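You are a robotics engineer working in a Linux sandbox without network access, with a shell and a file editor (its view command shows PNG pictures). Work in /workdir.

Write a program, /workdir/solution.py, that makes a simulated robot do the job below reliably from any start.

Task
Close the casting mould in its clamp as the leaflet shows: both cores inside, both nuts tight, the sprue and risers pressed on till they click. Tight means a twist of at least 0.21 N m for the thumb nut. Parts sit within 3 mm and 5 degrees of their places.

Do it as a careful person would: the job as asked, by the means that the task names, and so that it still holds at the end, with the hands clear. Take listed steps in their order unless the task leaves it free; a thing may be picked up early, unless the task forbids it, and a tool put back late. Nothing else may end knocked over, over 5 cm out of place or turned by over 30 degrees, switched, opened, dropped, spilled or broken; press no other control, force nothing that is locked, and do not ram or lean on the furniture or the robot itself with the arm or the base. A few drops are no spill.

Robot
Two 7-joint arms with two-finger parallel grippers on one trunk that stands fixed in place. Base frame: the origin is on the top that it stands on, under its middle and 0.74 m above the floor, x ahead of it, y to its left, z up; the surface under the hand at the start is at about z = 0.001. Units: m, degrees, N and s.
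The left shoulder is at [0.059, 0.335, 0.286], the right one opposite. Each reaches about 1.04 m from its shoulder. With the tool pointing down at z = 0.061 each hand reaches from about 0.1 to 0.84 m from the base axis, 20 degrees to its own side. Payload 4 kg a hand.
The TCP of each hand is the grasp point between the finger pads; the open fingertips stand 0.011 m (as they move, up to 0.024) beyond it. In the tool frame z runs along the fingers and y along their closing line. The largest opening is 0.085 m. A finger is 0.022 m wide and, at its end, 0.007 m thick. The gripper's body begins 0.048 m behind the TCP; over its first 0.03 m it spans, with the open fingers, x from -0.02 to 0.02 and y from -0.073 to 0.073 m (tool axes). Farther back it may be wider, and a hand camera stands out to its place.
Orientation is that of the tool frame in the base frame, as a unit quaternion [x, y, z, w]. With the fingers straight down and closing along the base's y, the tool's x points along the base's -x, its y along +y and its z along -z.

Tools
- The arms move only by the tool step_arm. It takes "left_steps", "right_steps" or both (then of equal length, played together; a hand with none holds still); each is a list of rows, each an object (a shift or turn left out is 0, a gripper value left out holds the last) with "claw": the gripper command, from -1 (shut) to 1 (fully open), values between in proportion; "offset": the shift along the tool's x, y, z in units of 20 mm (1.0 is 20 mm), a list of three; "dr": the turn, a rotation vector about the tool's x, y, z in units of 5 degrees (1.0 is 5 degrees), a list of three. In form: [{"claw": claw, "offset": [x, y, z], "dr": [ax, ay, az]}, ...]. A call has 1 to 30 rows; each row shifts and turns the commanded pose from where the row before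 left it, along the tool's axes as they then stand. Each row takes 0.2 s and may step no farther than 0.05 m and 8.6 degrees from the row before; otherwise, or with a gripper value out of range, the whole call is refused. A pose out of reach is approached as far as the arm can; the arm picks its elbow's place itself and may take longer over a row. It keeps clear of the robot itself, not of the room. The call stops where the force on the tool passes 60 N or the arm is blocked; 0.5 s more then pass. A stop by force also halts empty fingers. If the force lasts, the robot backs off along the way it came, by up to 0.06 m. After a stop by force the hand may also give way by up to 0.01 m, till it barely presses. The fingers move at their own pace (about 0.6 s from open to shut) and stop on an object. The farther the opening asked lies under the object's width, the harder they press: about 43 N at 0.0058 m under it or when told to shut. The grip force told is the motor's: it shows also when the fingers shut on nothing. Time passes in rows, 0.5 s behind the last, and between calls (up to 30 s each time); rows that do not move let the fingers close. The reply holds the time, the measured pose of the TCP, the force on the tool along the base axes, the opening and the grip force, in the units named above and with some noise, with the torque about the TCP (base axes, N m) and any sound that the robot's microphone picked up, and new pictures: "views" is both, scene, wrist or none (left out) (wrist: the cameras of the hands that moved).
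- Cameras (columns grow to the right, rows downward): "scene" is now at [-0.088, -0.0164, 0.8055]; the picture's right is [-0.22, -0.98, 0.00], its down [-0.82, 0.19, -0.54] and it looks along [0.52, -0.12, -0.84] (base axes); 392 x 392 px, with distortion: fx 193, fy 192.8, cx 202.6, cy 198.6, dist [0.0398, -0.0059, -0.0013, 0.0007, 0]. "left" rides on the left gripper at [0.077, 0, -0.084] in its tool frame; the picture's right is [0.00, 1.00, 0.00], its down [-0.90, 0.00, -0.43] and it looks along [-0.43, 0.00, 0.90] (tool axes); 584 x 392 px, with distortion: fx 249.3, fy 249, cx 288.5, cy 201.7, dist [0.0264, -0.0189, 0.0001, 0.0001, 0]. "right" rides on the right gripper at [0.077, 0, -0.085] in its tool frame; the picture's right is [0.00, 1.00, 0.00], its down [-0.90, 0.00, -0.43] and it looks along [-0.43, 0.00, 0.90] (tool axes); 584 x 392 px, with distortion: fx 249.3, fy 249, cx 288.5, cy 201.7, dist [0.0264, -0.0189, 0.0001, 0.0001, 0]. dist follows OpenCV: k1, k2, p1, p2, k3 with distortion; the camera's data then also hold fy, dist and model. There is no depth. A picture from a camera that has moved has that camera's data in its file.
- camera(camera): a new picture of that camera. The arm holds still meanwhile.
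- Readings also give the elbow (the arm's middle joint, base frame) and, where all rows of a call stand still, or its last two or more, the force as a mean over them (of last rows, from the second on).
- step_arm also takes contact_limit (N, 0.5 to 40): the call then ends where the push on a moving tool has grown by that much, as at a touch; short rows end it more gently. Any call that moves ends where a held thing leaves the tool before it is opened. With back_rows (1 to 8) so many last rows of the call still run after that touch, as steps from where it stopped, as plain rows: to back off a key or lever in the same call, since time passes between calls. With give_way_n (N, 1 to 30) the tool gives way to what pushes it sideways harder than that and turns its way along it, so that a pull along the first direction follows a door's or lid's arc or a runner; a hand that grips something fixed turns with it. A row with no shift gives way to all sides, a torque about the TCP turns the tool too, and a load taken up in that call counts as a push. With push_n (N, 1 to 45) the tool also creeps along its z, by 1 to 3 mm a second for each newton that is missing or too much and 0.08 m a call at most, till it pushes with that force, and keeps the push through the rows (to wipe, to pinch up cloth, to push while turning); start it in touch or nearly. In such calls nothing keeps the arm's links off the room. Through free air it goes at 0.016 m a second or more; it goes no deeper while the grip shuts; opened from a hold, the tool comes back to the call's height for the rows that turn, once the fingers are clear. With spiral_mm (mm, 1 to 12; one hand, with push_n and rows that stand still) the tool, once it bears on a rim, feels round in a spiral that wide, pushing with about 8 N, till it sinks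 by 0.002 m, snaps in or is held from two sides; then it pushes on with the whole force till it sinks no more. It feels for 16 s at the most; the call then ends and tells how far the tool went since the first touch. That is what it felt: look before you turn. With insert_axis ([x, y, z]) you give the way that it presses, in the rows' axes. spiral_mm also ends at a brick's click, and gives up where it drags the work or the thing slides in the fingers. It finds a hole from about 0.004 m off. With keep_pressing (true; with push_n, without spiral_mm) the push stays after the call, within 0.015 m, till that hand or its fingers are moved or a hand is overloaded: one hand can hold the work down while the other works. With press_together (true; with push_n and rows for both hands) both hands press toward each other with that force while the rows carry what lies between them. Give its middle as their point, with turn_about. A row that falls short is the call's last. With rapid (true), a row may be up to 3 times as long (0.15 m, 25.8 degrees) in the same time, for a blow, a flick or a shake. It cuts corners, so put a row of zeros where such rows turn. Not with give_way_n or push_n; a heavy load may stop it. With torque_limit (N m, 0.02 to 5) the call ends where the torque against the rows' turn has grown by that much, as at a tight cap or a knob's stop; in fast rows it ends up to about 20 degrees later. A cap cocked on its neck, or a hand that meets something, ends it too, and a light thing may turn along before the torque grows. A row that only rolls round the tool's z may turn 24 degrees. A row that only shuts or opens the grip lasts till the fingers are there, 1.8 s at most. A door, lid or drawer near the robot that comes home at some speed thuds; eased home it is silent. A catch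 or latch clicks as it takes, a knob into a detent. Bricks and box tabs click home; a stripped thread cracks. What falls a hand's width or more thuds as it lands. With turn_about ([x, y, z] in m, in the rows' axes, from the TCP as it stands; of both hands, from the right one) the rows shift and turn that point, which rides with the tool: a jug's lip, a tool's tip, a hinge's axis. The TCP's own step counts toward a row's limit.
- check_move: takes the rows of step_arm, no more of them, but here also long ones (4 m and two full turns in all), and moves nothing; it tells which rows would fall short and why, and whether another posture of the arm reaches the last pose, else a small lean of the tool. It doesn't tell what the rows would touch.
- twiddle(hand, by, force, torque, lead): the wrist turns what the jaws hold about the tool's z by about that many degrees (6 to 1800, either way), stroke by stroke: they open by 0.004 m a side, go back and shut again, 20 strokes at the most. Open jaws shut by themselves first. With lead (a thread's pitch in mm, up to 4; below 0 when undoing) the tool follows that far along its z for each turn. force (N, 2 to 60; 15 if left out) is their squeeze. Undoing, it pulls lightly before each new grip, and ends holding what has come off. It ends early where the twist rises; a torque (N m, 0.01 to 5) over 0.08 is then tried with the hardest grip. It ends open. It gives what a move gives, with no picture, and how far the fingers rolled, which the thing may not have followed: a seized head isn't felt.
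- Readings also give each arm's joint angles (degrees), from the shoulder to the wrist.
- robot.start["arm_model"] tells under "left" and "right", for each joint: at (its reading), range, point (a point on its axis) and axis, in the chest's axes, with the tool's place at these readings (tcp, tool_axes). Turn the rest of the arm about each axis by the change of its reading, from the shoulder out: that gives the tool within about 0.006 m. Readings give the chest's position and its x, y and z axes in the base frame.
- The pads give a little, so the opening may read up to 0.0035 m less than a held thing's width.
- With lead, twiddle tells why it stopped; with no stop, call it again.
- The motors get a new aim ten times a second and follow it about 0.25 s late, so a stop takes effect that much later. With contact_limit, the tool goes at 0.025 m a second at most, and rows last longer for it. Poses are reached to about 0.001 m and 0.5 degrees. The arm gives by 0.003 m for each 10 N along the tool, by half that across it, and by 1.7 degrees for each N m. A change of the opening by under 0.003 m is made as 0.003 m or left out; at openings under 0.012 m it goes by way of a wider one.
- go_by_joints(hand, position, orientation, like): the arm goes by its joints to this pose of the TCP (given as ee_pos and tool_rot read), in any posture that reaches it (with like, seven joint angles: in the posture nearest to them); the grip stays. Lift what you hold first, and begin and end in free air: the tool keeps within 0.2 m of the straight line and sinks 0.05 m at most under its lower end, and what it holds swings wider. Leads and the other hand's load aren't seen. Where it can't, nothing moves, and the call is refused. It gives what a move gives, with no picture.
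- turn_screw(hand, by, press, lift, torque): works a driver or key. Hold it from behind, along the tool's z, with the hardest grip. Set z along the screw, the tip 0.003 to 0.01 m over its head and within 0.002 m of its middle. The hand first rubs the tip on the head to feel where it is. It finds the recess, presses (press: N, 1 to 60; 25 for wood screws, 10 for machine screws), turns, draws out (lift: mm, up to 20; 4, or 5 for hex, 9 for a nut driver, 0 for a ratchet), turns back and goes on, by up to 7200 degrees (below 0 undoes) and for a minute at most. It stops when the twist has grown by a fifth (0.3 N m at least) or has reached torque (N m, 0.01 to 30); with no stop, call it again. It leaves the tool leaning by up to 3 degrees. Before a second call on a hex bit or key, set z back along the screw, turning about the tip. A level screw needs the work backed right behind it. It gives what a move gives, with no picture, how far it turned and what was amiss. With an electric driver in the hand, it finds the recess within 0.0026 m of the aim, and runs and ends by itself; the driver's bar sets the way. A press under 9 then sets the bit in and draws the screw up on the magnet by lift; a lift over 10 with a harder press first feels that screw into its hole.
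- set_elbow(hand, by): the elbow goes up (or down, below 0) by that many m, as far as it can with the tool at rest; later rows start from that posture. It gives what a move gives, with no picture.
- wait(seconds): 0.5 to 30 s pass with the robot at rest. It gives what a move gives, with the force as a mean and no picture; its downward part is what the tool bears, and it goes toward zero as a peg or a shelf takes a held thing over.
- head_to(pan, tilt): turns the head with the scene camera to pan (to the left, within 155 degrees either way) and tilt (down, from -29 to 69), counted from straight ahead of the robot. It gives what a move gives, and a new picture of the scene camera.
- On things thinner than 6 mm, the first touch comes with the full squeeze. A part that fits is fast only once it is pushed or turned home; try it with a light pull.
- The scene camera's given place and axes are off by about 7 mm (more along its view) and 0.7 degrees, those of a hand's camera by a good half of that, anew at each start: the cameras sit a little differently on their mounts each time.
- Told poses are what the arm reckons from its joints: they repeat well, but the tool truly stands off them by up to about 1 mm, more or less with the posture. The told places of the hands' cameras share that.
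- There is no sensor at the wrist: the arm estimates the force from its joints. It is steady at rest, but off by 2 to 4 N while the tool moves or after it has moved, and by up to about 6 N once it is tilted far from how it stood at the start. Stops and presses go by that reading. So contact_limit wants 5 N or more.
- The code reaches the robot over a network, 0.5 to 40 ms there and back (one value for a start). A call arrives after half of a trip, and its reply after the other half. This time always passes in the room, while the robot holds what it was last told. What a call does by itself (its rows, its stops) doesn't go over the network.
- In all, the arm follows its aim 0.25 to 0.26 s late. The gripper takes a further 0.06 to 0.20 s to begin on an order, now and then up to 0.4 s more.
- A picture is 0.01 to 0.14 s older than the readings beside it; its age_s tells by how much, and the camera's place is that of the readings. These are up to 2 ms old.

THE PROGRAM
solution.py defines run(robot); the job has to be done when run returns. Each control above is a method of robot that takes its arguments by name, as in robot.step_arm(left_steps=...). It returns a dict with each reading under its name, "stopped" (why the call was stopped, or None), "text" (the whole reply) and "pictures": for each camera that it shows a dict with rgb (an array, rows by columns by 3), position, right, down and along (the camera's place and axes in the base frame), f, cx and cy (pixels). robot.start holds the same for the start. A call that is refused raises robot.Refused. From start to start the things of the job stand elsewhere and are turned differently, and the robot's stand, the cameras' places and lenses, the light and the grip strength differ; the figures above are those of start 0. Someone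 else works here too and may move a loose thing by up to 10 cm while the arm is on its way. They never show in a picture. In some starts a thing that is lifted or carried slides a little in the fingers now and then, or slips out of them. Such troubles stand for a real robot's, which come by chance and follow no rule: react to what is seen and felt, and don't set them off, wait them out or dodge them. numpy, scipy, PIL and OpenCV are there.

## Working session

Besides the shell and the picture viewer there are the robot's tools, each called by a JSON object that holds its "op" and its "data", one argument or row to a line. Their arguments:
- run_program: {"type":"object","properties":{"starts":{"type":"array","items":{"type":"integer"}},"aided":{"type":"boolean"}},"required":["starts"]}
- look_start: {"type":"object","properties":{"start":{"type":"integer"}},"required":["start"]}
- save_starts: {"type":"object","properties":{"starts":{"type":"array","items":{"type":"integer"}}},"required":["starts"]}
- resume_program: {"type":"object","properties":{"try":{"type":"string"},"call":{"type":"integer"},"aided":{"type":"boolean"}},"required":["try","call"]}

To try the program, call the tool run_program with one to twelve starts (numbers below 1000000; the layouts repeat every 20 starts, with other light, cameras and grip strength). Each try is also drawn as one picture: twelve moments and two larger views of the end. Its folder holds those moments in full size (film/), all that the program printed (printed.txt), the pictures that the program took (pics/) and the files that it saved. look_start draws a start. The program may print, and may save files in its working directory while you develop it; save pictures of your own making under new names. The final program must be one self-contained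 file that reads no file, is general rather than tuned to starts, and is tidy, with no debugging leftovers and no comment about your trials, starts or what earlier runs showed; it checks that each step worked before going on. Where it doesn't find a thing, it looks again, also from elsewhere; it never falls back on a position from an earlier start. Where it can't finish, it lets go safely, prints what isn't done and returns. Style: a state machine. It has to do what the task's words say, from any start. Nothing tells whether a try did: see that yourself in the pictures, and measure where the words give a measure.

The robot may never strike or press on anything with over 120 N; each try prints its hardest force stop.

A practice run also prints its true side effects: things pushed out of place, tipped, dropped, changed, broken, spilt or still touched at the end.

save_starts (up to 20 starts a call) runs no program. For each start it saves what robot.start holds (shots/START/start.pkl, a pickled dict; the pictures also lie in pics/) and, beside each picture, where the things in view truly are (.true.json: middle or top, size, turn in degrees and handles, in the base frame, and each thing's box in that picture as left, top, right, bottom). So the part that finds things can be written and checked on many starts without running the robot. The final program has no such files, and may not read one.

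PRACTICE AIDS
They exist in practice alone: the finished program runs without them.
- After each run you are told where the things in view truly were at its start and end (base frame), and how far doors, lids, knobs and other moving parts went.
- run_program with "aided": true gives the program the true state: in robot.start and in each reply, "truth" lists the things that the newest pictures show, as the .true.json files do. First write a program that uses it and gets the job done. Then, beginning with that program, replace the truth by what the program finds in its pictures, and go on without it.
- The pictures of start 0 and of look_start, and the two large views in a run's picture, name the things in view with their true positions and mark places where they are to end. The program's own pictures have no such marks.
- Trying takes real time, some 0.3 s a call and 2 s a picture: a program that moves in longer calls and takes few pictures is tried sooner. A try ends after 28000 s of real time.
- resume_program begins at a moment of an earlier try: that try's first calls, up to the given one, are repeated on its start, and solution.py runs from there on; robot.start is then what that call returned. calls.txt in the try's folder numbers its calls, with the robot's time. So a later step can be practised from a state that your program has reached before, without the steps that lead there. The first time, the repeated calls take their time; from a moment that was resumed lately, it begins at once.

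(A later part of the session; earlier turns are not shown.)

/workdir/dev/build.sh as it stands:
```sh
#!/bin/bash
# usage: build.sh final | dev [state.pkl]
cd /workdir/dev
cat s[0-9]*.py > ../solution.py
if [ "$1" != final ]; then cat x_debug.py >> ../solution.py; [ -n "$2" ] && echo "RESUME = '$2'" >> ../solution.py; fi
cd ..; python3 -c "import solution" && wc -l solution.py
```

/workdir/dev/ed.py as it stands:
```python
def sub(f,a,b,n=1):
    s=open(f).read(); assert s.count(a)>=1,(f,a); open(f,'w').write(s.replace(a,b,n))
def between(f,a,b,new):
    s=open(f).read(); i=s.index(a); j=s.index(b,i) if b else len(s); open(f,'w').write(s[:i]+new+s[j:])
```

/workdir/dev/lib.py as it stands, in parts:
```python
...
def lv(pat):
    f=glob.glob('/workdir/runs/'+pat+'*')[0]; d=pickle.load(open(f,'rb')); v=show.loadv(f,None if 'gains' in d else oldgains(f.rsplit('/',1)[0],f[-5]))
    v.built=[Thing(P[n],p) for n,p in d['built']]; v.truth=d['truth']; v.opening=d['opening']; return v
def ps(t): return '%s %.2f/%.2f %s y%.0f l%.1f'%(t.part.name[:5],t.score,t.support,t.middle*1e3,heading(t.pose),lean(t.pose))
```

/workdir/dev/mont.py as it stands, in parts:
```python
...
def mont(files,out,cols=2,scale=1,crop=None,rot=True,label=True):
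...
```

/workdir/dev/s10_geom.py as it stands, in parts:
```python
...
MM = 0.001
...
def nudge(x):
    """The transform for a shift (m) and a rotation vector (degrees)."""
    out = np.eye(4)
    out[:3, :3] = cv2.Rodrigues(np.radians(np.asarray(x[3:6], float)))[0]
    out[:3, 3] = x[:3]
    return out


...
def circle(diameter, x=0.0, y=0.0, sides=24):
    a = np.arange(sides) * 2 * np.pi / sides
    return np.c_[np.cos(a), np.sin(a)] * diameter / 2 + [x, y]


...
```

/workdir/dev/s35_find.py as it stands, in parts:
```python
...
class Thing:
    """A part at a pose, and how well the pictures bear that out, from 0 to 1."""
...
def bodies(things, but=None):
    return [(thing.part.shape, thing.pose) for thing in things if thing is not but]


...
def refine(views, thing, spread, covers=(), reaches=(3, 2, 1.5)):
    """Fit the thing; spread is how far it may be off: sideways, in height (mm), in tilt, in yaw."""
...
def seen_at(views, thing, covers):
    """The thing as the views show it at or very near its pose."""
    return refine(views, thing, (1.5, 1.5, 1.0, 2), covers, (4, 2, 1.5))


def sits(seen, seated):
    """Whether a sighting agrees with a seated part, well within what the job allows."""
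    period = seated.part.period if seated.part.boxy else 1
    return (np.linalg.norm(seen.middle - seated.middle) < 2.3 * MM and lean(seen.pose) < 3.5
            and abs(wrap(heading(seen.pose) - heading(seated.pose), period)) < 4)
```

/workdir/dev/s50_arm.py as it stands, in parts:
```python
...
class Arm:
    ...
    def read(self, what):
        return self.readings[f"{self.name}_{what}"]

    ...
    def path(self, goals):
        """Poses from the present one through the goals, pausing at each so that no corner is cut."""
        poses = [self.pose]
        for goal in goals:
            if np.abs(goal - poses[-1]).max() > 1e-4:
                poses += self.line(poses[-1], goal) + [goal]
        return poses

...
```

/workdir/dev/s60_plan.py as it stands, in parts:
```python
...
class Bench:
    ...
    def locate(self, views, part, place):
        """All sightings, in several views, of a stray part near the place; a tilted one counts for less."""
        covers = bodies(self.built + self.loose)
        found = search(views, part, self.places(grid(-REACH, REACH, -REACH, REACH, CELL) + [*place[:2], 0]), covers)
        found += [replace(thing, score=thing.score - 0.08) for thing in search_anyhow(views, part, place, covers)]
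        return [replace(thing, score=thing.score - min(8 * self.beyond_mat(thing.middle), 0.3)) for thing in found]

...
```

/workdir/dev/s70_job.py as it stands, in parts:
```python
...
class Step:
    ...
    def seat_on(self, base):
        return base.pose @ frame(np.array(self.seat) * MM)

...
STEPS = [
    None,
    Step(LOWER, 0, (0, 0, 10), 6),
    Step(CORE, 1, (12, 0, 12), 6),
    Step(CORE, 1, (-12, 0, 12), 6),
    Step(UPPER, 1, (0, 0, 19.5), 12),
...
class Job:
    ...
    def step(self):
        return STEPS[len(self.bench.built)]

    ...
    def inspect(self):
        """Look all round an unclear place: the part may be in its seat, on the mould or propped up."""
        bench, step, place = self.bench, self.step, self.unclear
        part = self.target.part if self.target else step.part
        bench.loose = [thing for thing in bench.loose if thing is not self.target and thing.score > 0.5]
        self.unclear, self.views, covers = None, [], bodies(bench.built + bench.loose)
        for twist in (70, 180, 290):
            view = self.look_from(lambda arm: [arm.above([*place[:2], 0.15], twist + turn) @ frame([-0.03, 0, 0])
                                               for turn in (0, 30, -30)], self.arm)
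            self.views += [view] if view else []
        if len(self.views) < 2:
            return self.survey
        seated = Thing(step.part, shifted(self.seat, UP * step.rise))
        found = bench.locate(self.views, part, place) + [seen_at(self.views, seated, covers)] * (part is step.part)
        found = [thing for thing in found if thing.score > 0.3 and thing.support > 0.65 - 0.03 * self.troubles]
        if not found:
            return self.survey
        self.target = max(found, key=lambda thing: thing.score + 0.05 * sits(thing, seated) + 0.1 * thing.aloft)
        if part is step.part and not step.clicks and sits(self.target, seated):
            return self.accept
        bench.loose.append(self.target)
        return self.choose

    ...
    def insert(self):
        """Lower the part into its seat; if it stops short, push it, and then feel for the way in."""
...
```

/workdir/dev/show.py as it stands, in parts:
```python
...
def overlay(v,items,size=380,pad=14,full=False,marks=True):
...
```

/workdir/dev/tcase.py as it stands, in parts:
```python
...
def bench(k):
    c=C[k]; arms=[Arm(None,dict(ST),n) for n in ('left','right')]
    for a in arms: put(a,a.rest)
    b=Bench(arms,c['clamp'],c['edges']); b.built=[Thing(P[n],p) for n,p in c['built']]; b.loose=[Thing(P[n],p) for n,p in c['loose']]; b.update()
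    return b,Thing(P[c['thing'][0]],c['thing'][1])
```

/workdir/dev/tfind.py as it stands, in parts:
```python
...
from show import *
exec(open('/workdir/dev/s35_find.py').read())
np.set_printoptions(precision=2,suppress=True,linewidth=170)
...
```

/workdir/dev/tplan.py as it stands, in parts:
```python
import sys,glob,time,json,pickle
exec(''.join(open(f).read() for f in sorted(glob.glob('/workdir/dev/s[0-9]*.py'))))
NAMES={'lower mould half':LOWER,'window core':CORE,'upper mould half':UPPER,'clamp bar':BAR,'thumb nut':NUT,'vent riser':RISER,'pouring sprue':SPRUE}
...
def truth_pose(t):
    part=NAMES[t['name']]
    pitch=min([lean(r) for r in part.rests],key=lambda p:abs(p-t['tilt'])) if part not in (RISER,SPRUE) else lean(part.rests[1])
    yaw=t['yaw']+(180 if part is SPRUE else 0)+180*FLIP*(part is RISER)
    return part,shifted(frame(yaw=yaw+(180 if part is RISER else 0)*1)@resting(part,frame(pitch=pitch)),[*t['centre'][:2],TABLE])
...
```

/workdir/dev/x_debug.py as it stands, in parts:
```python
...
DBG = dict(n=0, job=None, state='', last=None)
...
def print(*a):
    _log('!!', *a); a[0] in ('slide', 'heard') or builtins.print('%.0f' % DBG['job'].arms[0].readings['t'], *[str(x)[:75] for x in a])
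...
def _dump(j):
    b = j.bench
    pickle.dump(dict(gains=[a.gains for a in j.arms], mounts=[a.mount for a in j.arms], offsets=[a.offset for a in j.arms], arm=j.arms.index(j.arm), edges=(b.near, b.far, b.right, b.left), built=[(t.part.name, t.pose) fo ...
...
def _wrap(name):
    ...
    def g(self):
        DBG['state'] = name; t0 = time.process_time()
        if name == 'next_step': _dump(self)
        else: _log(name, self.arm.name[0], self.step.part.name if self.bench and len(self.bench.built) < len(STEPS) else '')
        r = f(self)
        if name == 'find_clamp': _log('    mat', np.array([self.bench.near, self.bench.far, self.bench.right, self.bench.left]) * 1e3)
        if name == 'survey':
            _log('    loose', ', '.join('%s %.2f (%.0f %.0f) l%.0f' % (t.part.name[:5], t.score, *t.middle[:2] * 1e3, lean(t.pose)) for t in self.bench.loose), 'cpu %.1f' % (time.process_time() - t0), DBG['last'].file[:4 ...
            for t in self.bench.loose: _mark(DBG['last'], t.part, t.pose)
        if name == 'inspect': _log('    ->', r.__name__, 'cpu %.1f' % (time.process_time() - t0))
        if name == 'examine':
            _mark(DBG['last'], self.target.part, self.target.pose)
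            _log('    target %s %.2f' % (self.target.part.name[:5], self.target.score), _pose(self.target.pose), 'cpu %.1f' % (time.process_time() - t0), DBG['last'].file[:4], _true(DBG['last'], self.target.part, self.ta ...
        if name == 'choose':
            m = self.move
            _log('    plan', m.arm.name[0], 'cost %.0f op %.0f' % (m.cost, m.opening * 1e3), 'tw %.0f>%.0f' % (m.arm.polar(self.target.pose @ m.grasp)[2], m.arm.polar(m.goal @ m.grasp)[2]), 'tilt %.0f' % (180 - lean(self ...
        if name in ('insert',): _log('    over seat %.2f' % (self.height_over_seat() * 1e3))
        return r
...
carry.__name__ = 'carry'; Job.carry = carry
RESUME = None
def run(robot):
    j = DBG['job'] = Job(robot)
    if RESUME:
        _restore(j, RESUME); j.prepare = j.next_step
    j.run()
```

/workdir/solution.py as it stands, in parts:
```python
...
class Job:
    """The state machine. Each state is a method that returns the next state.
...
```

```bash
cd /workdir/dev; python3 tplan.py $(seq 0 19) > /tmp/new.txt & sed -e "s#/workdir/dev/s#/workdir/bak/c6/s#" -e "s#min(\[lean(r) for r in part.rests\]#min(part.pitches#" -e "s#lean(part.rests\[1\])#part.pitches[1]#" tplan.py > /tmp/tplan_old.py; python3 /tmp/tplan_old.py $(seq 0 19) > /tmp/old.txt; wait; paste -d'\n' /tmp/old.txt /tmp/new.txt | sed -e 's/ |/|/g' | cut -c1-260
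```

```text
0 lo rS:30|co rS:64|co rS:79|up rS:27|cl rS:26|th lS:29|th lS:8|sp lR29/20:167 lU:47 lS:18|ri lR13/0:191 lU:48 lS:37|ri lR13/0:144 lU:48 lS:36 cpu 8
0 lo rS:30|co rS:64|co rS:79|up rS:27|cl rS:26|th lS:29|th lS:8|sp lR29/20:167 lU:47 lS:18|ri lR12/0:191 lU:48 lS:37|ri lR13/0:144 lU:48 lS:36 cpu 10
1 lo rS:116|co rS:38|co|up rS:43|cl lS:53|th rS:51|th rS:41|sp rR29/0:186 lU:39 lS:22|ri lR13/0:176 lU:51 lS:33|ri lR13/0:159 lU:51 lS:27 cpu 8
1 lo rS:116|co rS:38|co|up rS:43|cl lS:53|th rS:51|th rS:41|sp rR29/0:186 lU:39 lS:22|ri lR12/0:176 lU:51 lS:33|ri lR12/0:159 lU:51 lS:27 cpu 9
2 lo rS:65|co rS:90|co rS:42|up rS:18|cl lS:42|th lS:14|th lS:40|sp lR29/0:172 lU:47 lS:18|ri lR35/0:216 lU:48 lS:37|ri lR13/0:179 lU:48 lS:36 cpu 6
2 lo rS:65|co rS:90|co rS:42|up rS:18|cl lS:42|th lS:14|th lS:40|sp lR29/0:172 lU:47 lS:18|ri lR35/0:235 lU:48 lS:37|ri lR12/0:179 lU:48 lS:36 cpu 8
3 lo rS:35|co rS:81|co rS:25|up rS:14|cl rS:24|th lS:40|th lS:9|sp lR29/0:146 lU:47 lS:18|ri lR35/0:208 lU:48 lS:37|ri rR36/0:255 lU:44 lS:36 cpu 6
3 lo rS:35|co rS:81|co rS:25|up rS:14|cl rS:24|th lS:40|th lS:9|sp lR29/0:146 lU:47 lS:18|ri lR35/0:227 lU:48 lS:37|ri rR36/0:255 lU:44 lS:36 cpu 8
4 lo rS:55|co rS:33|co rS:29|up rS:65|cl rS:44|th rS:32|th rS:18|sp rR29/0:223 lU:41 lS:22|ri lR13/0:195 lU:69 lS:46|ri rR35/0:249 rU:62 rS:37 cpu 6
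4 lo rS:55|co rS:33|co rS:29|up rS:65|cl rS:44|th rS:32|th rS:18|sp rR29/0:223 lU:41 lS:22|ri lR13/0:195 lU:69 lS:46|ri rR12/20:264 lU:45 rS:53 cpu 8
5 lo rS:37|co rS:10|co rS:39|up lS:6|cl lS:35|th lS:3|th lS:4|sp lU:57 lS:12|ri lR13/0:197 lU:46 lS:28|ri lR13/0:124 lU:39 lS:27 cpu 5
5 lo rS:37|co rS:10|co rS:39|up lS:6|cl lS:35|th lS:3|th lS:4|sp lU:57 lS:12|ri lR12/0:197 lU:46 lS:28|ri lR12/0:124 lU:39 lS:27 cpu 7
6 lo rS:35|co rS:19|co rS:28|up rS:19|cl lS:37|th rS:45|th rS:8|sp rR29/0:189 rU:47 rS:14|ri rR13/0:197 rU:55 rS:39|ri rR13/0:177 lU:56 lS:35 cpu 6
6 lo rS:35|co rS:19|co rS:28|up rS:19|cl lS:37|th rS:45|th rS:8|sp rR29/0:189 rU:47 rS:14|ri rR13/0:197 rU:55 rS:39|ri rR13/0:177 lU:56 lS:35 cpu 8
7 lo rS:16|co rS:11|co|up rS:82|cl lS:59|th lS:9|th rS:12|sp lU:92 lS:11|ri lR13/0:174 lU:49 lS:28|ri lR13/0:200 lU:49 lS:33 cpu 5
7 lo rS:16|co rS:11|co|up rS:82|cl lS:59|th lS:9|th rS:12|sp lU:92 lS:11|ri lR12/0:174 lU:49 lS:28|ri lR12/0:200 lU:49 lS:33 cpu 6
8 lo rS:35|co rS:12|co rS:25|up rS:15|cl lS:45|th lS:4|th lS:16|sp rR29/0:163 lU:45 lS:6|ri lR13/0:187 lU:50 lS:28|ri lR16/25:509 lU:55 lS:30 cpu 6
8 lo rS:35|co rS:12|co rS:25|up rS:15|cl lS:45|th lS:4|th lS:16|sp rR29/0:163 lU:45 lS:6|ri lR12/0:187 lU:50 lS:28|ri lR16/25:470 lU:47 lS:28 cpu 8
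9 lo rS:36|co rS:22|co rS:26|up lS:8|cl lS:30|th lS:17|th lS:6|sp rU:116 rS:4|ri rR13/0:181 lU:43 lS:32|ri lR13/0:169 lU:40 lS:28 cpu 6
9 lo rS:36|co rS:22|co rS:26|up lS:8|cl lS:30|th lS:17|th lS:6|sp rU:116 rS:4|ri rR12/0:181 lU:43 lS:32|ri lR13/0:169 lU:40 lS:28 cpu 8
10 lo rS:48|co rS:19|co rS:26|up rS:38|cl lS:57|th lS:24|th lS:15|sp lR40/0:227 rU:43 rS:17|ri rR13/0:196 lU:47 lS:32|ri lR13/0:196 rU:41 rS:30 cpu 6
10 lo rS:48|co rS:19|co rS:26|up rS:38|cl lS:57|th lS:24|th lS:15|sp lR40/0:227 rU:43 rS:17|ri rR12/0:196 lU:47 lS:32|ri lR13/0:196 rU:41 rS:30 cpu 10
11 lo rS:31|co rS:9|co rS:49|up rS:86|cl lS:46|th lS:14|th lS:5|sp lR29/0:135 lU:37 lS:12|ri lR13/0:183 lU:39 lS:28|ri lR13/0:156 lU:39 lS:28 cpu 6
11 lo rS:31|co rS:9|co rS:49|up rS:86|cl lS:46|th lS:14|th lS:5|sp lR29/0:135 lU:37 lS:12|ri lR13/0:183 lU:39 lS:28|ri lR12/0:156 lU:39 lS:28 cpu 9
12 lo rS:81|co rS:12|co rS:28|up rS:26|cl rS:16|th lS:32|th lS:29|sp lR29/0:168 lU:47 lS:17|ri lR13/0:214 lU:48 lS:37|ri lR13/0:157 lU:48 lS:36 cpu 6
12 lo rS:81|co rS:12|co rS:28|up rS:26|cl rS:16|th lS:32|th lS:29|sp lR29/0:168 lU:47 lS:17|ri lR13/0:214 lU:48 lS:37|ri lR12/0:157 lU:48 lS:36 cpu 10
13 lo rS:37|co rS:16|co rS:25|up rS:39|cl rS:32|th lS:60|th lS:17|sp rR29/0:165 lU:42 lS:17|ri lR35/0:217 lU:48 lS:36|ri lR35/0:207 lU:48 lS:36 cpu 7
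13 lo rS:37|co rS:16|co rS:25|up rS:39|cl rS:32|th lS:60|th lS:17|sp rR29/0:165 lU:42 lS:17|ri rR13/0:200 lU:44 lS:36|ri rR12/0:195 lU:44 lS:36 cpu 9
14 lo rS:23|co rS:25|co rS:35|up rS:34|cl lS:82|th lS:22|th lS:44|sp lR40/0:214 lU:45 lS:10|ri rR13/0:198 lU:60 lS:30|ri cpu 5
14 lo rS:23|co rS:25|co rS:35|up rS:34|cl lS:82|th lS:22|th lS:44|sp lR40/0:214 lU:45 lS:10|ri rR13/0:198 lU:60 lS:30|ri cpu 7
15 lo rS:87|co rS:15|co rS:38|up rS:37|cl rS:32|th rS:26|th rS:6|sp rR29/0:184 rU:63 rS:12|ri rR13/0:203 rU:65 rS:44|ri lR13/0:211 lU:54 rS:43 cpu 7
15 lo rS:87|co rS:15|co rS:38|up rS:37|cl rS:32|th rS:26|th rS:6|sp rR29/0:184 rU:63 rS:12|ri rR13/0:203 rU:65 rS:44|ri lR12/0:211 lU:54 rS:43 cpu 9
16 lo rS:32|co rS:19|co rS:55|up rS:60|cl lS:52|th lS:26|th lS:23|sp lR29/0:157 lU:45 lS:22|ri lR13/0:184 lU:50 rS:57|ri lR13/15:244 lU:50 rS:52 cpu 7
16 lo rS:32|co rS:19|co rS:55|up rS:60|cl lS:52|th lS:26|th lS:23|sp lR29/0:157 lU:45 lS:22|ri lR13/0:184 lU:50 rS:57|ri lR13/15:245 lU:50 rS:52 cpu 9
17 lo rS:55|co rS:14|co rS:46|up rS:46|cl rS:64|th rS:12|th rS:8|sp rR29/0:175 lU:37 lS:22|ri lR13/0:158 lU:49 lS:44|ri lR13/0:181 lU:49 lS:43 cpu 7
17 lo rS:55|co rS:14|co rS:46|up rS:46|cl rS:64|th rS:12|th rS:8|sp rR29/0:175 lU:37 lS:22|ri lR12/0:158 lU:49 lS:44|ri lR13/0:181 lU:49 lS:43 cpu 10
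18 lo rS:72|co rS:38|co rS:59|up lS:23|cl lS:33|th rS:26|th rS:5|sp rR29/0:166 lU:34 lS:12|ri lR13/0:185 lU:39 lS:28|ri rU:103 rS:30 cpu 7
18 lo rS:72|co rS:38|co rS:59|up lS:23|cl lS:33|th rS:26|th rS:5|sp rR29/0:166 lU:34 lS:12|ri lR12/0:185 lU:39 lS:28|ri rU:103 rS:30 cpu 9
19 lo rS:42|co rS:26|co|up rS:50|cl rS:38|th rS:5|th rS:11|sp lU:68 lS:15|ri lR13/0:154 lU:39 lS:30|ri lU:81 lS:40 cpu 5
19 lo rS:42|co rS:26|co|up rS:50|cl rS:38|th rS:5|th rS:11|sp lU:68 lS:15|ri lR12/0:154 lU:39 lS:30|ri lU:81 lS:40 cpu 6
```

```bash
cd /workdir/dev; python3 - <<'EOF'
from ed import *
f='s35_find.py'
sub(f,'''def sits(seen''','''def seen_cocked(views, seated, covers):
    """Sightings of a part that has caught in its seat, leaning one way or another."""
    starts = [seated.pose @ nudge([0, 0, 2 * MM, x, y, 0]) for x, y in circle(24, sides=4)]
    found = [refine(views, Thing(seated.part, pose), (2, 3, 8, 6), covers, (5, 4, 3, 2, 1.5)) for pose in starts]
    return [replace(thing, score=thing.score - 0.08) for thing in found]


def sits(seen''')
f='s70_job.py'
sub(f,'''        found = bench.locate(self.views, part, place) + [seen_at(self.views, seated, covers)] * (part is step.part)
''','''        found = bench.locate(self.views, part, place)
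        if part is step.part:
            found += [seen_at(self.views, seated, covers), *seen_cocked(self.views, seated, covers)]
''')
EOF
cat > /tmp/c5.py <<'EOF'
exec(open('/workdir/dev/tcase.py').read())
vs=[lv('028_start60/v%03d'%v) for v in (21,22,23)]
built=vs[0].built; step=STEPS[len(built)]; seated=Thing(step.part,step.seat_on(built[step.base]))
r=seen_cocked(vs,seated,bodies(built))
for t in r: print(ps(t))
t=max(r,key=lambda t:t.score)
mont([show.overlay(v,[('core',t.pose)],300,15,marks=m) for m in (True,False) for v in vs],'/workdir/a.png',3,rot=False)
EOF
python3 /tmp/c5.py
```

```text
core 0.79/0.97 [340.47   5.64  36.85] y89 l15.6
core -0.04/0.52 [339.13   7.82  29.87] y89 l16.6
core -0.01/0.46 [334.89   4.73  45.36] y85 l18.1
core 0.41/0.63 [340.31   5.62  37.78] y89 l6.7
```

View /workdir/a.png

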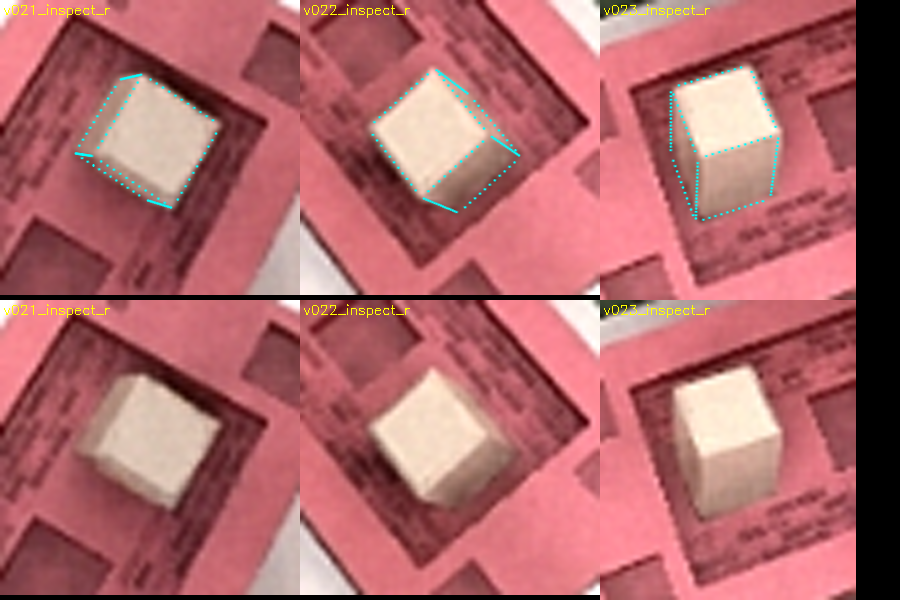

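```bash
cd /workdir; python3 - <<'EOF'
import sys; sys.path.insert(0,'dev')
from ed import *
sub('dev/x_debug.py',"RESUME = None\n","RESUME = UNCLEAR = STOP_AT = None\n")
sub('dev/x_debug.py',"j.prepare = j.next_step\n","j.prepare = j.next_step\n        if UNCLEAR: j.unclear, j.troubles = np.array(UNCLEAR) * MM, 1\n")
sub('dev/x_debug.py',"        if name == 'next_step': _dump(self)\n","        if name == 'next_step':\n            _dump(self)\n            if STOP_AT and len(self.bench.built) > STOP_AT: return self.finish\n")
EOF
head -3 runs/028_start57/calls.txt; for s in 57 58 62; do ls runs/028_start$s/state* | head -3; awk '$0 ~ /9[5-9]\.[0-9]/' runs/028_start$s/calls.txt | head -8 | cut -c1-80; done; ls runs/028_start60/state* | tr '\n' ' '
```

```text
1 1.2 s step_arm
2 8.7 s go_by_joints
3 9.5 s step_arm
runs/028_start57/state_00059.5.pkl
runs/028_start57/state_00099.2.pkl
runs/028_start57/state_00489.1.pkl
43 95.0 s step_arm
44 96.9 s step_arm
45 97.9 s step_arm
46 99.2 s step_arm
47 99.3 s check_move
120 196.0 s step_arm
121 197.6 s step_arm
122 197.7 s camera
runs/028_start58/state_00059.3.pkl
runs/028_start58/state_00097.7.pkl
runs/028_start58/state_00122.2.pkl
43 95.1 s step_arm
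44 96.0 s step_arm
45 97.7 s step_arm
46 97.7 s check_move
99 198.4 s step_arm
100 199.1 s step_arm
101 199.1 s camera
149 299.0 s step_arm
runs/028_start62/state_00057.5.pkl
runs/028_start62/state_00098.3.pkl
runs/028_start62/state_00125.8.pkl
42 96.1 s step_arm
43 97.0 s step_arm
44 98.3 s step_arm
45 98.4 s check_move
91 195.2 s step_arm
92 195.2 s camera
93 195.3 s check_move
94 198.8 s step_arm
runs/028_start60/state_00060.3.pkl runs/028_start60/state_00102.9.pkl runs/028_start60/state_00117.2.pkl runs/028_start60/state_00167.9.pkl runs/028_start60/state_00257.9.pkl runs/028_start60/state_00274.4.pkl runs/028_start60/state_00356.5.pkl runs/028_start60/state_00452.0.pkl runs/028_start60/state_00491.4.pkl runs/028_start60/state_00550.0.pkl runs/028_start60/state_00665.6.pkl runs/028_start60/state_00697.9.pkl runs/028_start60/state_00722.3.pkl runs/028_start60/state_00758.3.pkl runs/028_start60/state_00784.5.pkl runs/028_start60/state_00810.5.pkl runs/028_start60/state_00843.7.pkl runs/028_start60/state_00871.0.pkl runs/028_start60/state_00898.6.pkl runs/028_start60/state_00935.4.pkl runs/028_start60/state_00964.1.pkl runs/028_start60/state_00991.7.pkl 
```

```bash
cd /workdir; python3 - <<'EOF'
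import sys; sys.path.insert(0,'dev')
from ed import *
sub('dev/x_debug.py',"    j = DBG['job'] = Job(robot)\n","    global RESUME, UNCLEAR, STOP_AT\n    j = DBG['job'] = Job(robot)\n    for t, v in RESUMES.items():\n        if abs(t - robot.start['t']) < 0.15: RESUME, UNCLEAR, STOP_AT = '/workdir/runs/%s/state_%07.1f.pkl' % (v[0], t), v[1], v[2]\n")
sub('dev/x_debug.py',"RESUME = UNCLEAR = STOP_AT = None\n","RESUME = UNCLEAR = STOP_AT = None; RESUMES = {}\n")
EOF
dev/build.sh dev; cat >> solution.py <<'EOF'
RESUMES = {99.2: ('028_start57', (212,163,95), 1), 97.7: ('028_start58', (389,46,54), 1), 98.3: ('028_start62', (324,18,95), 1), 167.9: ('028_start60', (338,6,46), 2), 697.9: ('028_start60', (339,-5,100), 5)}
EOF
grep -E " (167\.9|697\.9) " runs/028_start60/calls.txt
```

```text
2062 solution.py
80 167.9 s step_arm
81 167.9 s check_move
395 697.9 s step_arm
396 697.9 s check_move
```

{"op": "resume_program", "data": {
  "try": "028_start57",
  "call": 46,
  "aided": true
}}

```text
start 57: the program ran to its end; ended at 889 s after 501 calls; force stops 0; side effects: none; picture: runs/029_start57/film.png
truly, at the start (base frame, m): lower mould half middle [0.16, 0.187, 0.014], turned -177.0 degrees; window core middle [0.408, -0.167, 0.014], turned -64.0 degrees; window core middle [0.26, 0.16, 0.014], turned -59.0 degrees; upper mould half middle [0.171, 0.074, 0.015], turned -48.0 degrees; clamp bar middle [0.17, -0.113, 0.011], turned 72.0 degrees; thumb nut middle [0.446, 0.026, 0.01], turned 149.0 degrees; vent riser middle [0.438, 0.097, 0.009], turned -116.0 degrees; thumb nut middle [0.3, -0.109, 0.01], turned -151.0 degrees; vent riser middle [0.256, 0.05, 0.009], turned 113.0 degrees; pouring sprue middle [0.412, -0.082, 0.017], turned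 124.0 degrees; mould leaflet middle [0.594, 0.06, 0.133], turned -90.0 degrees; loft floor middle [0.393, -0.296, 0.019], turned -87.0 degrees; model coal wagon middle [0.368, 0.375, 0.016], turned -94.0 degrees; sluice gate middle [0.298, -0.276, 0.022], turned -94.0 degrees; model railway signal middle [0.443, 0.399, 0.028], turned -90.0 degrees; short stone wall middle [0.228, -0.251, 0.026], turned 0.0 degrees
truly, at the end (base frame, m): lower mould half middle [0.402, 0.237, 0.027], turned -30.0 degrees; window core middle [0.409, -0.168, 0.014], turned -63.0 degrees; window core middle [0.26, 0.16, 0.014], turned -59.0 degrees; upper mould half middle [0.127, 0.102, 0.014], turned -14.0 degrees; clamp bar middle [0.17, -0.113, 0.011], turned 72.0 degrees; thumb nut middle [0.446, 0.026, 0.01], turned 149.0 degrees; vent riser middle [0.438, 0.097, 0.009], turned -116.0 degrees; thumb nut middle [0.3, -0.109, 0.01], turned -151.0 degrees; vent riser middle [0.254, 0.049, 0.009], turned -167.0 degrees; pouring sprue middle [0.412, -0.082, 0.017], turned 124.0 degrees; scenic mill base middle [0.323, -0.581, 0.027], turned -90.0 degrees; model steam engine middle [0.368, 0.475, 0.022], turned -85.0 degrees; model poplar tree middle [0.333, -0.411, 0.039], turned -85.0 degrees; millstone middle [0.203, -0.511, 0.008], turned -90.0 degrees; long brick parapet middle [0.3, 0.42, 0.011], turned -90.0 degrees; stone window wall middle [0.248, -0.391, 0.026], turned -92.0 degrees
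175 carry: the left arm fell short of its goal (None)
600 choose: no way to take the lower mould half
625 choose: no way to take the lower mould half
654 choose: no way to take the lower mould half
682 choose: no way to take the lower mould half
718 choose: no way to take the lower mould half
747 choose: no way to take the lower mould half
775 choose: no way to take the lower mould half
810 choose: no way to take the lower mould half
839 choose: no way to take the lower mould half
869 choose: no way to take the lower mould half
889 Not done: lower mould half not fitted; core not fitted; core not fitted; up
```

{"op": "resume_program", "data": {
  "try": "028_start58",
  "call": 45,
  "aided": true
}}

```text
start 58: the program ran to its end; ended at 505 s after 123 calls; force stops 0; side effects: none; picture: runs/030_start58/film.png
truly, at the start (base frame, m): lower mould half middle [0.417, 0.163, 0.014], turned 180.0 degrees; window core middle [0.51, 0.029, 0.014], turned -63.0 degrees; window core middle [0.51, -0.086, 0.014], turned 132.0 degrees; upper mould half middle [0.479, 0.251, 0.016], turned 157.0 degrees; clamp bar middle [0.217, -0.079, 0.011], turned -23.0 degrees; thumb nut middle [0.234, 0.15, 0.01], turned -121.0 degrees; vent riser middle [0.278, 0.081, 0.009], turned -13.0 degrees; thumb nut middle [0.462, 0.026, 0.01], turned 42.0 degrees; vent riser middle [0.516, 0.172, 0.009], turned -125.0 degrees; pouring sprue middle [0.354, -0.157, 0.017], turned 60.0 degrees; model coal wagon middle [0.418, 0.375, 0.016], turned -94.0 degrees; mould leaflet middle [0.642, 0.045, 0.133], turned -90.0 degrees; model railway signal middle [0.493, 0.399, 0.028], turned -90.0 degrees; short stone wall middle [0.278, -0.251, 0.026], turned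 0.0 degrees; sluice gate middle [0.348, -0.276, 0.022], turned -94.0 degrees; long brick parapet middle [0.35, 0.42, 0.011], turned -90.0 degrees
truly, at the end (base frame, m): lower mould half middle [0.388, 0.045, 0.024], turned 90.0 degrees; window core middle [0.51, 0.029, 0.014], turned -63.0 degrees; window core middle [0.51, -0.086, 0.014], turned 132.0 degrees; upper mould half middle [0.479, 0.251, 0.016], turned 157.0 degrees; clamp bar middle [0.217, -0.079, 0.011], turned -23.0 degrees; thumb nut middle [0.234, 0.15, 0.01], turned -121.0 degrees; vent riser middle [0.278, 0.081, 0.009], turned -13.0 degrees; thumb nut middle [0.462, 0.026, 0.01], turned 42.0 degrees; vent riser middle [0.516, 0.172, 0.009], turned -125.0 degrees; pouring sprue middle [0.354, -0.157, 0.017], turned 60.0 degrees; scenic mill base middle [0.373, -0.581, 0.027], turned -90.0 degrees; millstone middle [0.253, -0.511, 0.008], turned -90.0 degrees; model poplar tree middle [0.383, -0.411, 0.039], turned -85.0 degrees; model steam engine middle [0.418, 0.475, 0.022], turned -85.0 degrees; stone window wall middle [0.298, -0.391, 0.026], turned -92.0 degrees; long brick parapet middle [0.308, 0.42, 0.011], turned -89.0 degrees
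145 carry: the right arm fell short of its goal (None)
505 Not done: core not fitted; core not fitted; upper mould half not fitted; cl
```

{"op": "resume_program", "data": {
  "try": "028_start62",
  "call": 44,
  "aided": true
}}

```text
start 62: the program ran to its end; ended at 464 s after 201 calls; force stops 0; side effects: none; picture: runs/031_start62/film.png
truly, at the start (base frame, m): lower mould half middle [0.177, 0.153, 0.014], turned 145.0 degrees; window core middle [0.389, 0.003, 0.014], turned 31.0 degrees; window core middle [0.262, 0.137, 0.014], turned -111.0 degrees; upper mould half middle [0.374, 0.16, 0.016], turned -79.0 degrees; clamp bar middle [0.22, -0.177, 0.011], turned 159.0 degrees; thumb nut middle [0.366, -0.173, 0.01], turned -128.0 degrees; vent riser middle [0.278, -0.084, 0.009], turned -77.0 degrees; thumb nut middle [0.455, -0.157, 0.01], turned -153.0 degrees; vent riser middle [0.44, -0.065, 0.009], turned 2.0 degrees; pouring sprue middle [0.225, -0.031, 0.017], turned -21.0 degrees; mould leaflet middle [0.596, -0.009, 0.133], turned -91.0 degrees; model coal wagon middle [0.368, 0.325, 0.016], turned -94.0 degrees; short stone wall middle [0.228, -0.301, 0.026], turned 0.0 degrees; sluice gate middle [0.298, -0.326, 0.022], turned -94.0 degrees; loft floor middle [0.393, -0.346, 0.019], turned -87.0 degrees; model railway signal middle [0.443, 0.349, 0.028], turned -90.0 degrees
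truly, at the end (base frame, m): lower mould half middle [0.338, -0.005, 0.024], turned -90.0 degrees; window core middle [0.389, 0.003, 0.014], turned 31.0 degrees; window core middle [0.262, 0.137, 0.014], turned -111.0 degrees; upper mould half middle [0.374, 0.16, 0.016], turned -79.0 degrees; clamp bar middle [0.22, -0.177, 0.011], turned 159.0 degrees; thumb nut middle [0.366, -0.173, 0.01], turned -128.0 degrees; vent riser middle [0.281, -0.084, 0.009], turned 2.0 degrees; thumb nut middle [0.455, -0.157, 0.01], turned -153.0 degrees; vent riser middle [0.44, -0.065, 0.009], turned 2.0 degrees; pouring sprue middle [0.212, -0.058, 0.017], turned -98.0 degrees; model poplar tree middle [0.333, -0.461, 0.039], turned -85.0 degrees; stone window wall middle [0.248, -0.441, 0.026], turned -92.0 degrees; scenic mill base middle [0.323, -0.631, 0.027], turned -90.0 degrees; scenic river base middle [0.343, 0.635, 0.01], turned -90.0 degrees; model steam engine middle [0.368, 0.425, 0.022], turned -85.0 degrees; millstone middle [0.203, -0.561, 0.008], turned -90.0 degrees
152 carry: the left arm fell short of its goal (None)
464 Not done: core not fitted; core not fitted; upper mould half not fitted; cl
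```

```bash
cd /workdir; cat > dev/lg.sh <<'EOF'
#!/bin/bash
# lg.sh RUN t0 t1 : brief log
awk -v a=${2:-0} -v b=${3:-99999} '$1>=a && $1<=b' /workdir/runs/$1/log.txt | grep -E "plan|!!|SHORT|target|cannot|inspect|->|survey" | grep -v " fit" | cut -c1-${W:-150}
EOF
chmod +x dev/lg.sh; W=420 dev/lg.sh 029_start57 0 300; echo; W=420 dev/lg.sh 030_start58;  echo; W=420 dev/lg.sh 031_start62
```

```text
  99.2 inspect r lower mould half
 111.7     -> choose cpu 9.8
 111.7     plan r cost 110 op 85 tw 179>152 tilt 45 [212.2 93.0 27.0] y-60.0 l90.0 cpu 1.5
 148.4     target lower 0.78 [194.0 80.6 27.4] y-59.3 l92.2 cpu 2.5 v006 TRUE-est [0.64 0.39 0.1 ] tilt 90
 157.7     plan l cost 202 op 38 tw 177>265 tilt 2 [408.5 -172.8 27.0] y-150.0 l90.0 cpu 1.2
 174.9     SHORT [205.8 87.3 72.6] y120.0 l177.5 [  0.28 -56.76 176.76] -> ['[205.8 87.3 85.7] y120.0 l177.5', '[402.8 -162.3 85.7] y-150.0 l180.0', '[402.8 -162.3 73.4] y-150.0 l180.0'] [  0.6  -55.35 265.31] at [403.9 -163.2 80.2] y-149.9 l179.6 [55.4, 51.3, 0.6, 69.1, -0.2, 59.3, -85.1] [0.2511, 0.0631, 0.549] ["left joints allow a turn about the tool's z of: [290.0, -120.0]"]
 174.9 !! carry: the left arm fell short of its goal (None)
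 179.6 !! slide lower mould half [ 0.1 -0.2  5.4] v009
 184.1 inspect l lower mould half
 198.5     -> survey cpu 2.8
 198.5 survey l lower mould half
 239.9     target lower 0.63 [192.1 78.0 26.5] y125.1 l89.7 cpu 3.4 v014 TRUE-est [ 0.57 -0.03  0.39] tilt 90
 239.9     plan l cost 247 op 85 tw 90>256 tilt 0 [407.4 248.0 27.0] y-30.0 l90.0 cpu 1.2
 258.9 !! slide lower mould half [0.3 0.  5.1] v017
 269.4     target lower 0.88 [408.0 246.9 27.2] y-130.4 l90.0 cpu 3.5 v018 TRUE-est [ 0.01  0.47 -0.2 ] tilt 90
 269.4     plan l cost 180 op 38 tw 165>165 tilt 0 [407.4 248.0 27.0] y-30.0 l90.0 cpu 1.3
 292.1     target lower 0.88 [408.0 249.5 27.0] y-112.2 l90.0 cpu 3.1 v022 TRUE-est [ 0.06 -0.1   0.02] tilt 90
 292.1     plan l cost 180 op 38 tw 165>165 tilt 0 [407.4 248.0 27.0] y-30.0 l90.0 cpu 1.2

  97.7 inspect r lower mould half
 112.0     -> choose cpu 10.9
 112.0     plan r cost 280 op 85 tw 111>181 tilt 21 [406.5 241.7 2.0] y-30.0 l0.0 cpu 2.0
 145.4     SHORT [390.4 70.3 85.7] y149.9 l159.2 [  0.52  38.82 111.11] -> ['[390.4 70.3 125.2] y149.9 l159.2', '[392.5 215.2 125.2] y-120.1 l139.8', '[392.5 215.2 38.1] y-120.1 l139.8'] [  0.44  58.55 181.32] at [391.8 214.7 44.4] y-120.5 l139.0 [63.3, 47.9, 7.3, 109.5, 14.3, -18.9, -16.0] [0.205, -0.0528, 0.5671] ["right joints allow a turn about the tool's z of: [320.0, -270.0]"]
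 145.4 !! carry: the right arm fell short of its goal (None)
 152.4 !! slide lower mould half [ 2.6 -0.  -1. ] v005
 157.9 inspect r lower mould half
 169.8     -> survey cpu 3.9
 169.8 survey r lower mould half
 422.6     target lower 0.10 [407.5 76.9 58.0] y152.1 l90.0 cpu 2.9 v016 TRUE-est [  0.1  -15.52 -14.96] tilt 59
 422.6 inspect l lower mould half
 437.6     -> choose cpu 11.3
 437.6     plan l cost 276 op 85 tw 190>124 tilt 21 [456.9 -158.2 2.0] y-180.0 l0.0 cpu 1.7
 473.9     target lower 1.10 [456.5 -157.8 1.9] y179.9 l0.1 cpu 2.2 v023 TRUE-est [-0.51 -0.18  0.09] tilt 0
 473.9     plan l cost 45 op 64 tw 231>131 tilt 0 seat cpu 0.1

  98.3 inspect r lower mould half
 112.9     -> choose cpu 10.1
 130.8     plan l cost 284 op 85 tw 229>248 tilt 20 [409.2 198.0 27.0] y121.1 l90.0 cpu 2.2
 151.5     SHORT [240.1 -54.4 61.9] y153.2 l159.6 [  0.35 -76.3  229.48] -> ['[240.1 -54.4 144.5] y153.2 l159.6', '[405.4 193.1 144.5] y-120.1 l160.9', '[405.4 193.1 63.9] y-120.1 l160.9'] [  0.4   -8.1  248.02] at [406.8 194.6 73.7] y-120.0 l160.7 [-0.6, 35.4, -10.5, 113.0, -17.3, 41.7, -54.7] [0.3021, 0.338, 0.6299] ["left joints allow a turn about the tool's z of: [310.0, -170.0]"]
 151.5 !! carry: the left arm fell short of its goal (None)
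 158.6 !! slide lower mould half [ 0.5 -0.  -1.8] v005
 163.2 inspect l lower mould half
 177.0     -> survey cpu 5.3
 177.0 survey l lower mould half
 228.1     target lower 0.84 [246.0 37.2 24.1] y157.8 l179.9 cpu 2.7 v010 
 228.1     plan r cost 240 op 64 tw 274>195 tilt 0 [203.2 188.6 26.0] y90.0 l180.0 cpu 0.6
 249.4     target lower 0.87 [203.1 188.4 24.4] y89.8 l179.9 cpu 2.5 v014 TRUE-est [-0.06 -1.43  1.55] tilt 180
 249.4     plan r cost 78 op 64 tw 203>156 tilt 35 [212.9 44.6 42.0] y30.0 l90.0 cpu 0.3
 268.7 !! slide lower mould half [0.4 0.1 1.6] v017
 279.0     target lower 0.77 [215.5 45.8 41.4] y29.7 l89.9 cpu 3.1 v018 TRUE-est [-0.04  0.13  0.52] tilt 90
 279.0     plan r cost 240 op 64 tw 140>195 tilt 0 [203.2 200.6 42.0] y90.0 l90.0 cpu 0.9
 299.7     target lower 0.00 [203.2 200.6 42.0] y90.0 l90.0 cpu 2.3 v022 TRUE-est [-0.24 -0.58  0.  ] tilt 90
 299.7 inspect r lower mould half
 315.3     -> choose cpu 8.4
 315.3     plan r cost 286 op 38 tw 286>105 tilt 0 [203.2 200.6 42.0] y-90.0 l90.0 cpu 0.8
 350.2     target lower 0.00 [203.2 200.6 42.0] y-90.0 l90.0 cpu 2.0 v029 TRUE-est [-0.24 -0.58  0.  ] tilt 90
 350.2 inspect r lower mould half
 367.7     -> choose cpu 10.3
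 367.7     plan r cost 285 op 38 tw 286>105 tilt 0 [203.2 200.6 42.0] y-90.0 l90.0 cpu 0.8
 402.6     target lower 0.75 [203.0 200.2 41.6] y-90.1 l90.0 cpu 2.4 v036 TRUE-est [ 0.01 -1.2   0.39] tilt 90
 402.6     plan r cost 63 op 64 tw 206>155 tilt 45 [202.5 38.6 2.0] y-150.0 l0.0 cpu 0.1
 434.0     target lower 1.10 [202.9 39.7 1.9] y-149.7 l0.1 cpu 2.5 v040 TRUE-est [ 0.16 -0.7   0.07] tilt 0
 434.0     plan r cost 48 op 64 tw 141>220 tilt 0 seat cpu 0.1
```

```bash
cd /workdir; python3 dev/show.py runs/031_start62/v0{22,23,24,25,29,36}*.pkl runs/029_start57/v0{06,18,22}*.pkl -c 3 -s 420 -F; awk '$1>290 && $1<316' runs/031_start62/log.txt | cut -c1-170
```

```text
 292.1 set_down r lower mould half
 292.1     slide [14.63 -0.09 41.86] change [-0.   -0.01  0.17] [ 0. -0. -0.] v021 TRUE-est [0.17 0.19 1.51] tilt 90
 295.3       {'contact_limit': 7} [204.0 185.4 83.0] y-90.2 l179.5 F [-0.4, 1.8, 1.7] T [-0.47, -0.1, 0.05] op 0.048 40.8  
 296.2 examine r lower mould half
 299.7     fit1 lower 0.45/0.70 [204.3 199.8 41.3] y88.5 l89.9 moved [ 0.74 -0.76 -0.65] v022 TRUE-est [-0.98  0.19  0.65] tilt 90
 299.7     target lower 0.00 [203.2 200.6 42.0] y90.0 l90.0 cpu 2.3 v022 TRUE-est [-0.24 -0.58  0.  ] tilt 90
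 299.7 inspect r lower mould half
 315.3     fit3 lower 0.37/0.71 [204.0 176.9 41.7] y90.5 l90.2 moved [-5.6  -0.24 -1.37] v025 TRUE-est [-0.87 -0.88  0.31] tilt 90
 315.3     fit3 lower 0.44/0.81 [203.6 200.9 41.6] y90.6 l89.7 moved [-5.71 -0.2  -1.44] v025 TRUE-est [-0.76 -0.92  0.38] tilt 90
 315.3     fit3 lower 0.13/0.36 [205.3 198.2 80.0] y-94.5 l94.1 moved [-0.73  0.84 -0.49] v025 TRUE-est [ -1.34   1.7  -37.18] tilt 90
 315.3     fit3 lower 0.07/0.29 [203.3 174.4 78.8] y-94.6 l85.9 moved [-0.8   0.86 -0.03] v025 TRUE-est [ -1.27   1.68 -37.64] tilt 90
 315.3     fit3 lower -3.48/0.30 [201.3 177.5 7.7] y83.0 l94.8 moved [ 1.71 -0.05  0.71] v025 TRUE-est [ 0.22 -1.38 35.25] tilt 90
 315.3     fit3 lower -3.46/0.32 [204.1 200.9 6.0] y83.0 l88.8 moved [ 1.58 -0.45  0.19] v025 TRUE-est [ 0.36 -0.98 35.77] tilt 90
 315.3     fit3 lower 0.00/0.00 [337.8 -3.0 10.8] y90.7 l0.6 moved [-0.5   0.94 -1.17] v025 TRUE-est [-134.78  191.15   19.17] tilt 90
 315.3     fit3 lower 0.00/0.00 [334.8 -6.6 15.1] y88.1 l16.1 moved [-2.7  -2.13  0.86] v025 TRUE-est [-135.08  194.24   15.4 ] tilt 90
 315.3     fit3 lower -0.17/0.00 [337.1 -3.7 11.9] y85.3 l16.7 moved [ 0.09  1.07 -2.3 ] v025 TRUE-est [-135.39  188.53   18.56] tilt 90
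 315.3     fit3 lower 0.00/0.00 [340.8 -4.3 13.6] y88.8 l23.1 moved [ 0.35 -0.04 -1.08] v025 TRUE-est [-133.14  192.12   17.34] tilt 90
 315.3     fit3 lower 0.00/0.00 [337.2 -3.1 12.4] y93.0 l14.0 moved [-0.14  0.72 -1.69] v025 TRUE-est [-135.13  193.87   17.95] tilt 90
 315.3     -> choose cpu 8.4
 315.3 choose r lower mould half
 315.3     plan r cost 286 op 38 tw 286>105 tilt 0 [203.2 200.6 42.0] y-90.0 l90.0 cpu 0.8
 315.3 approach r lower mould half
```

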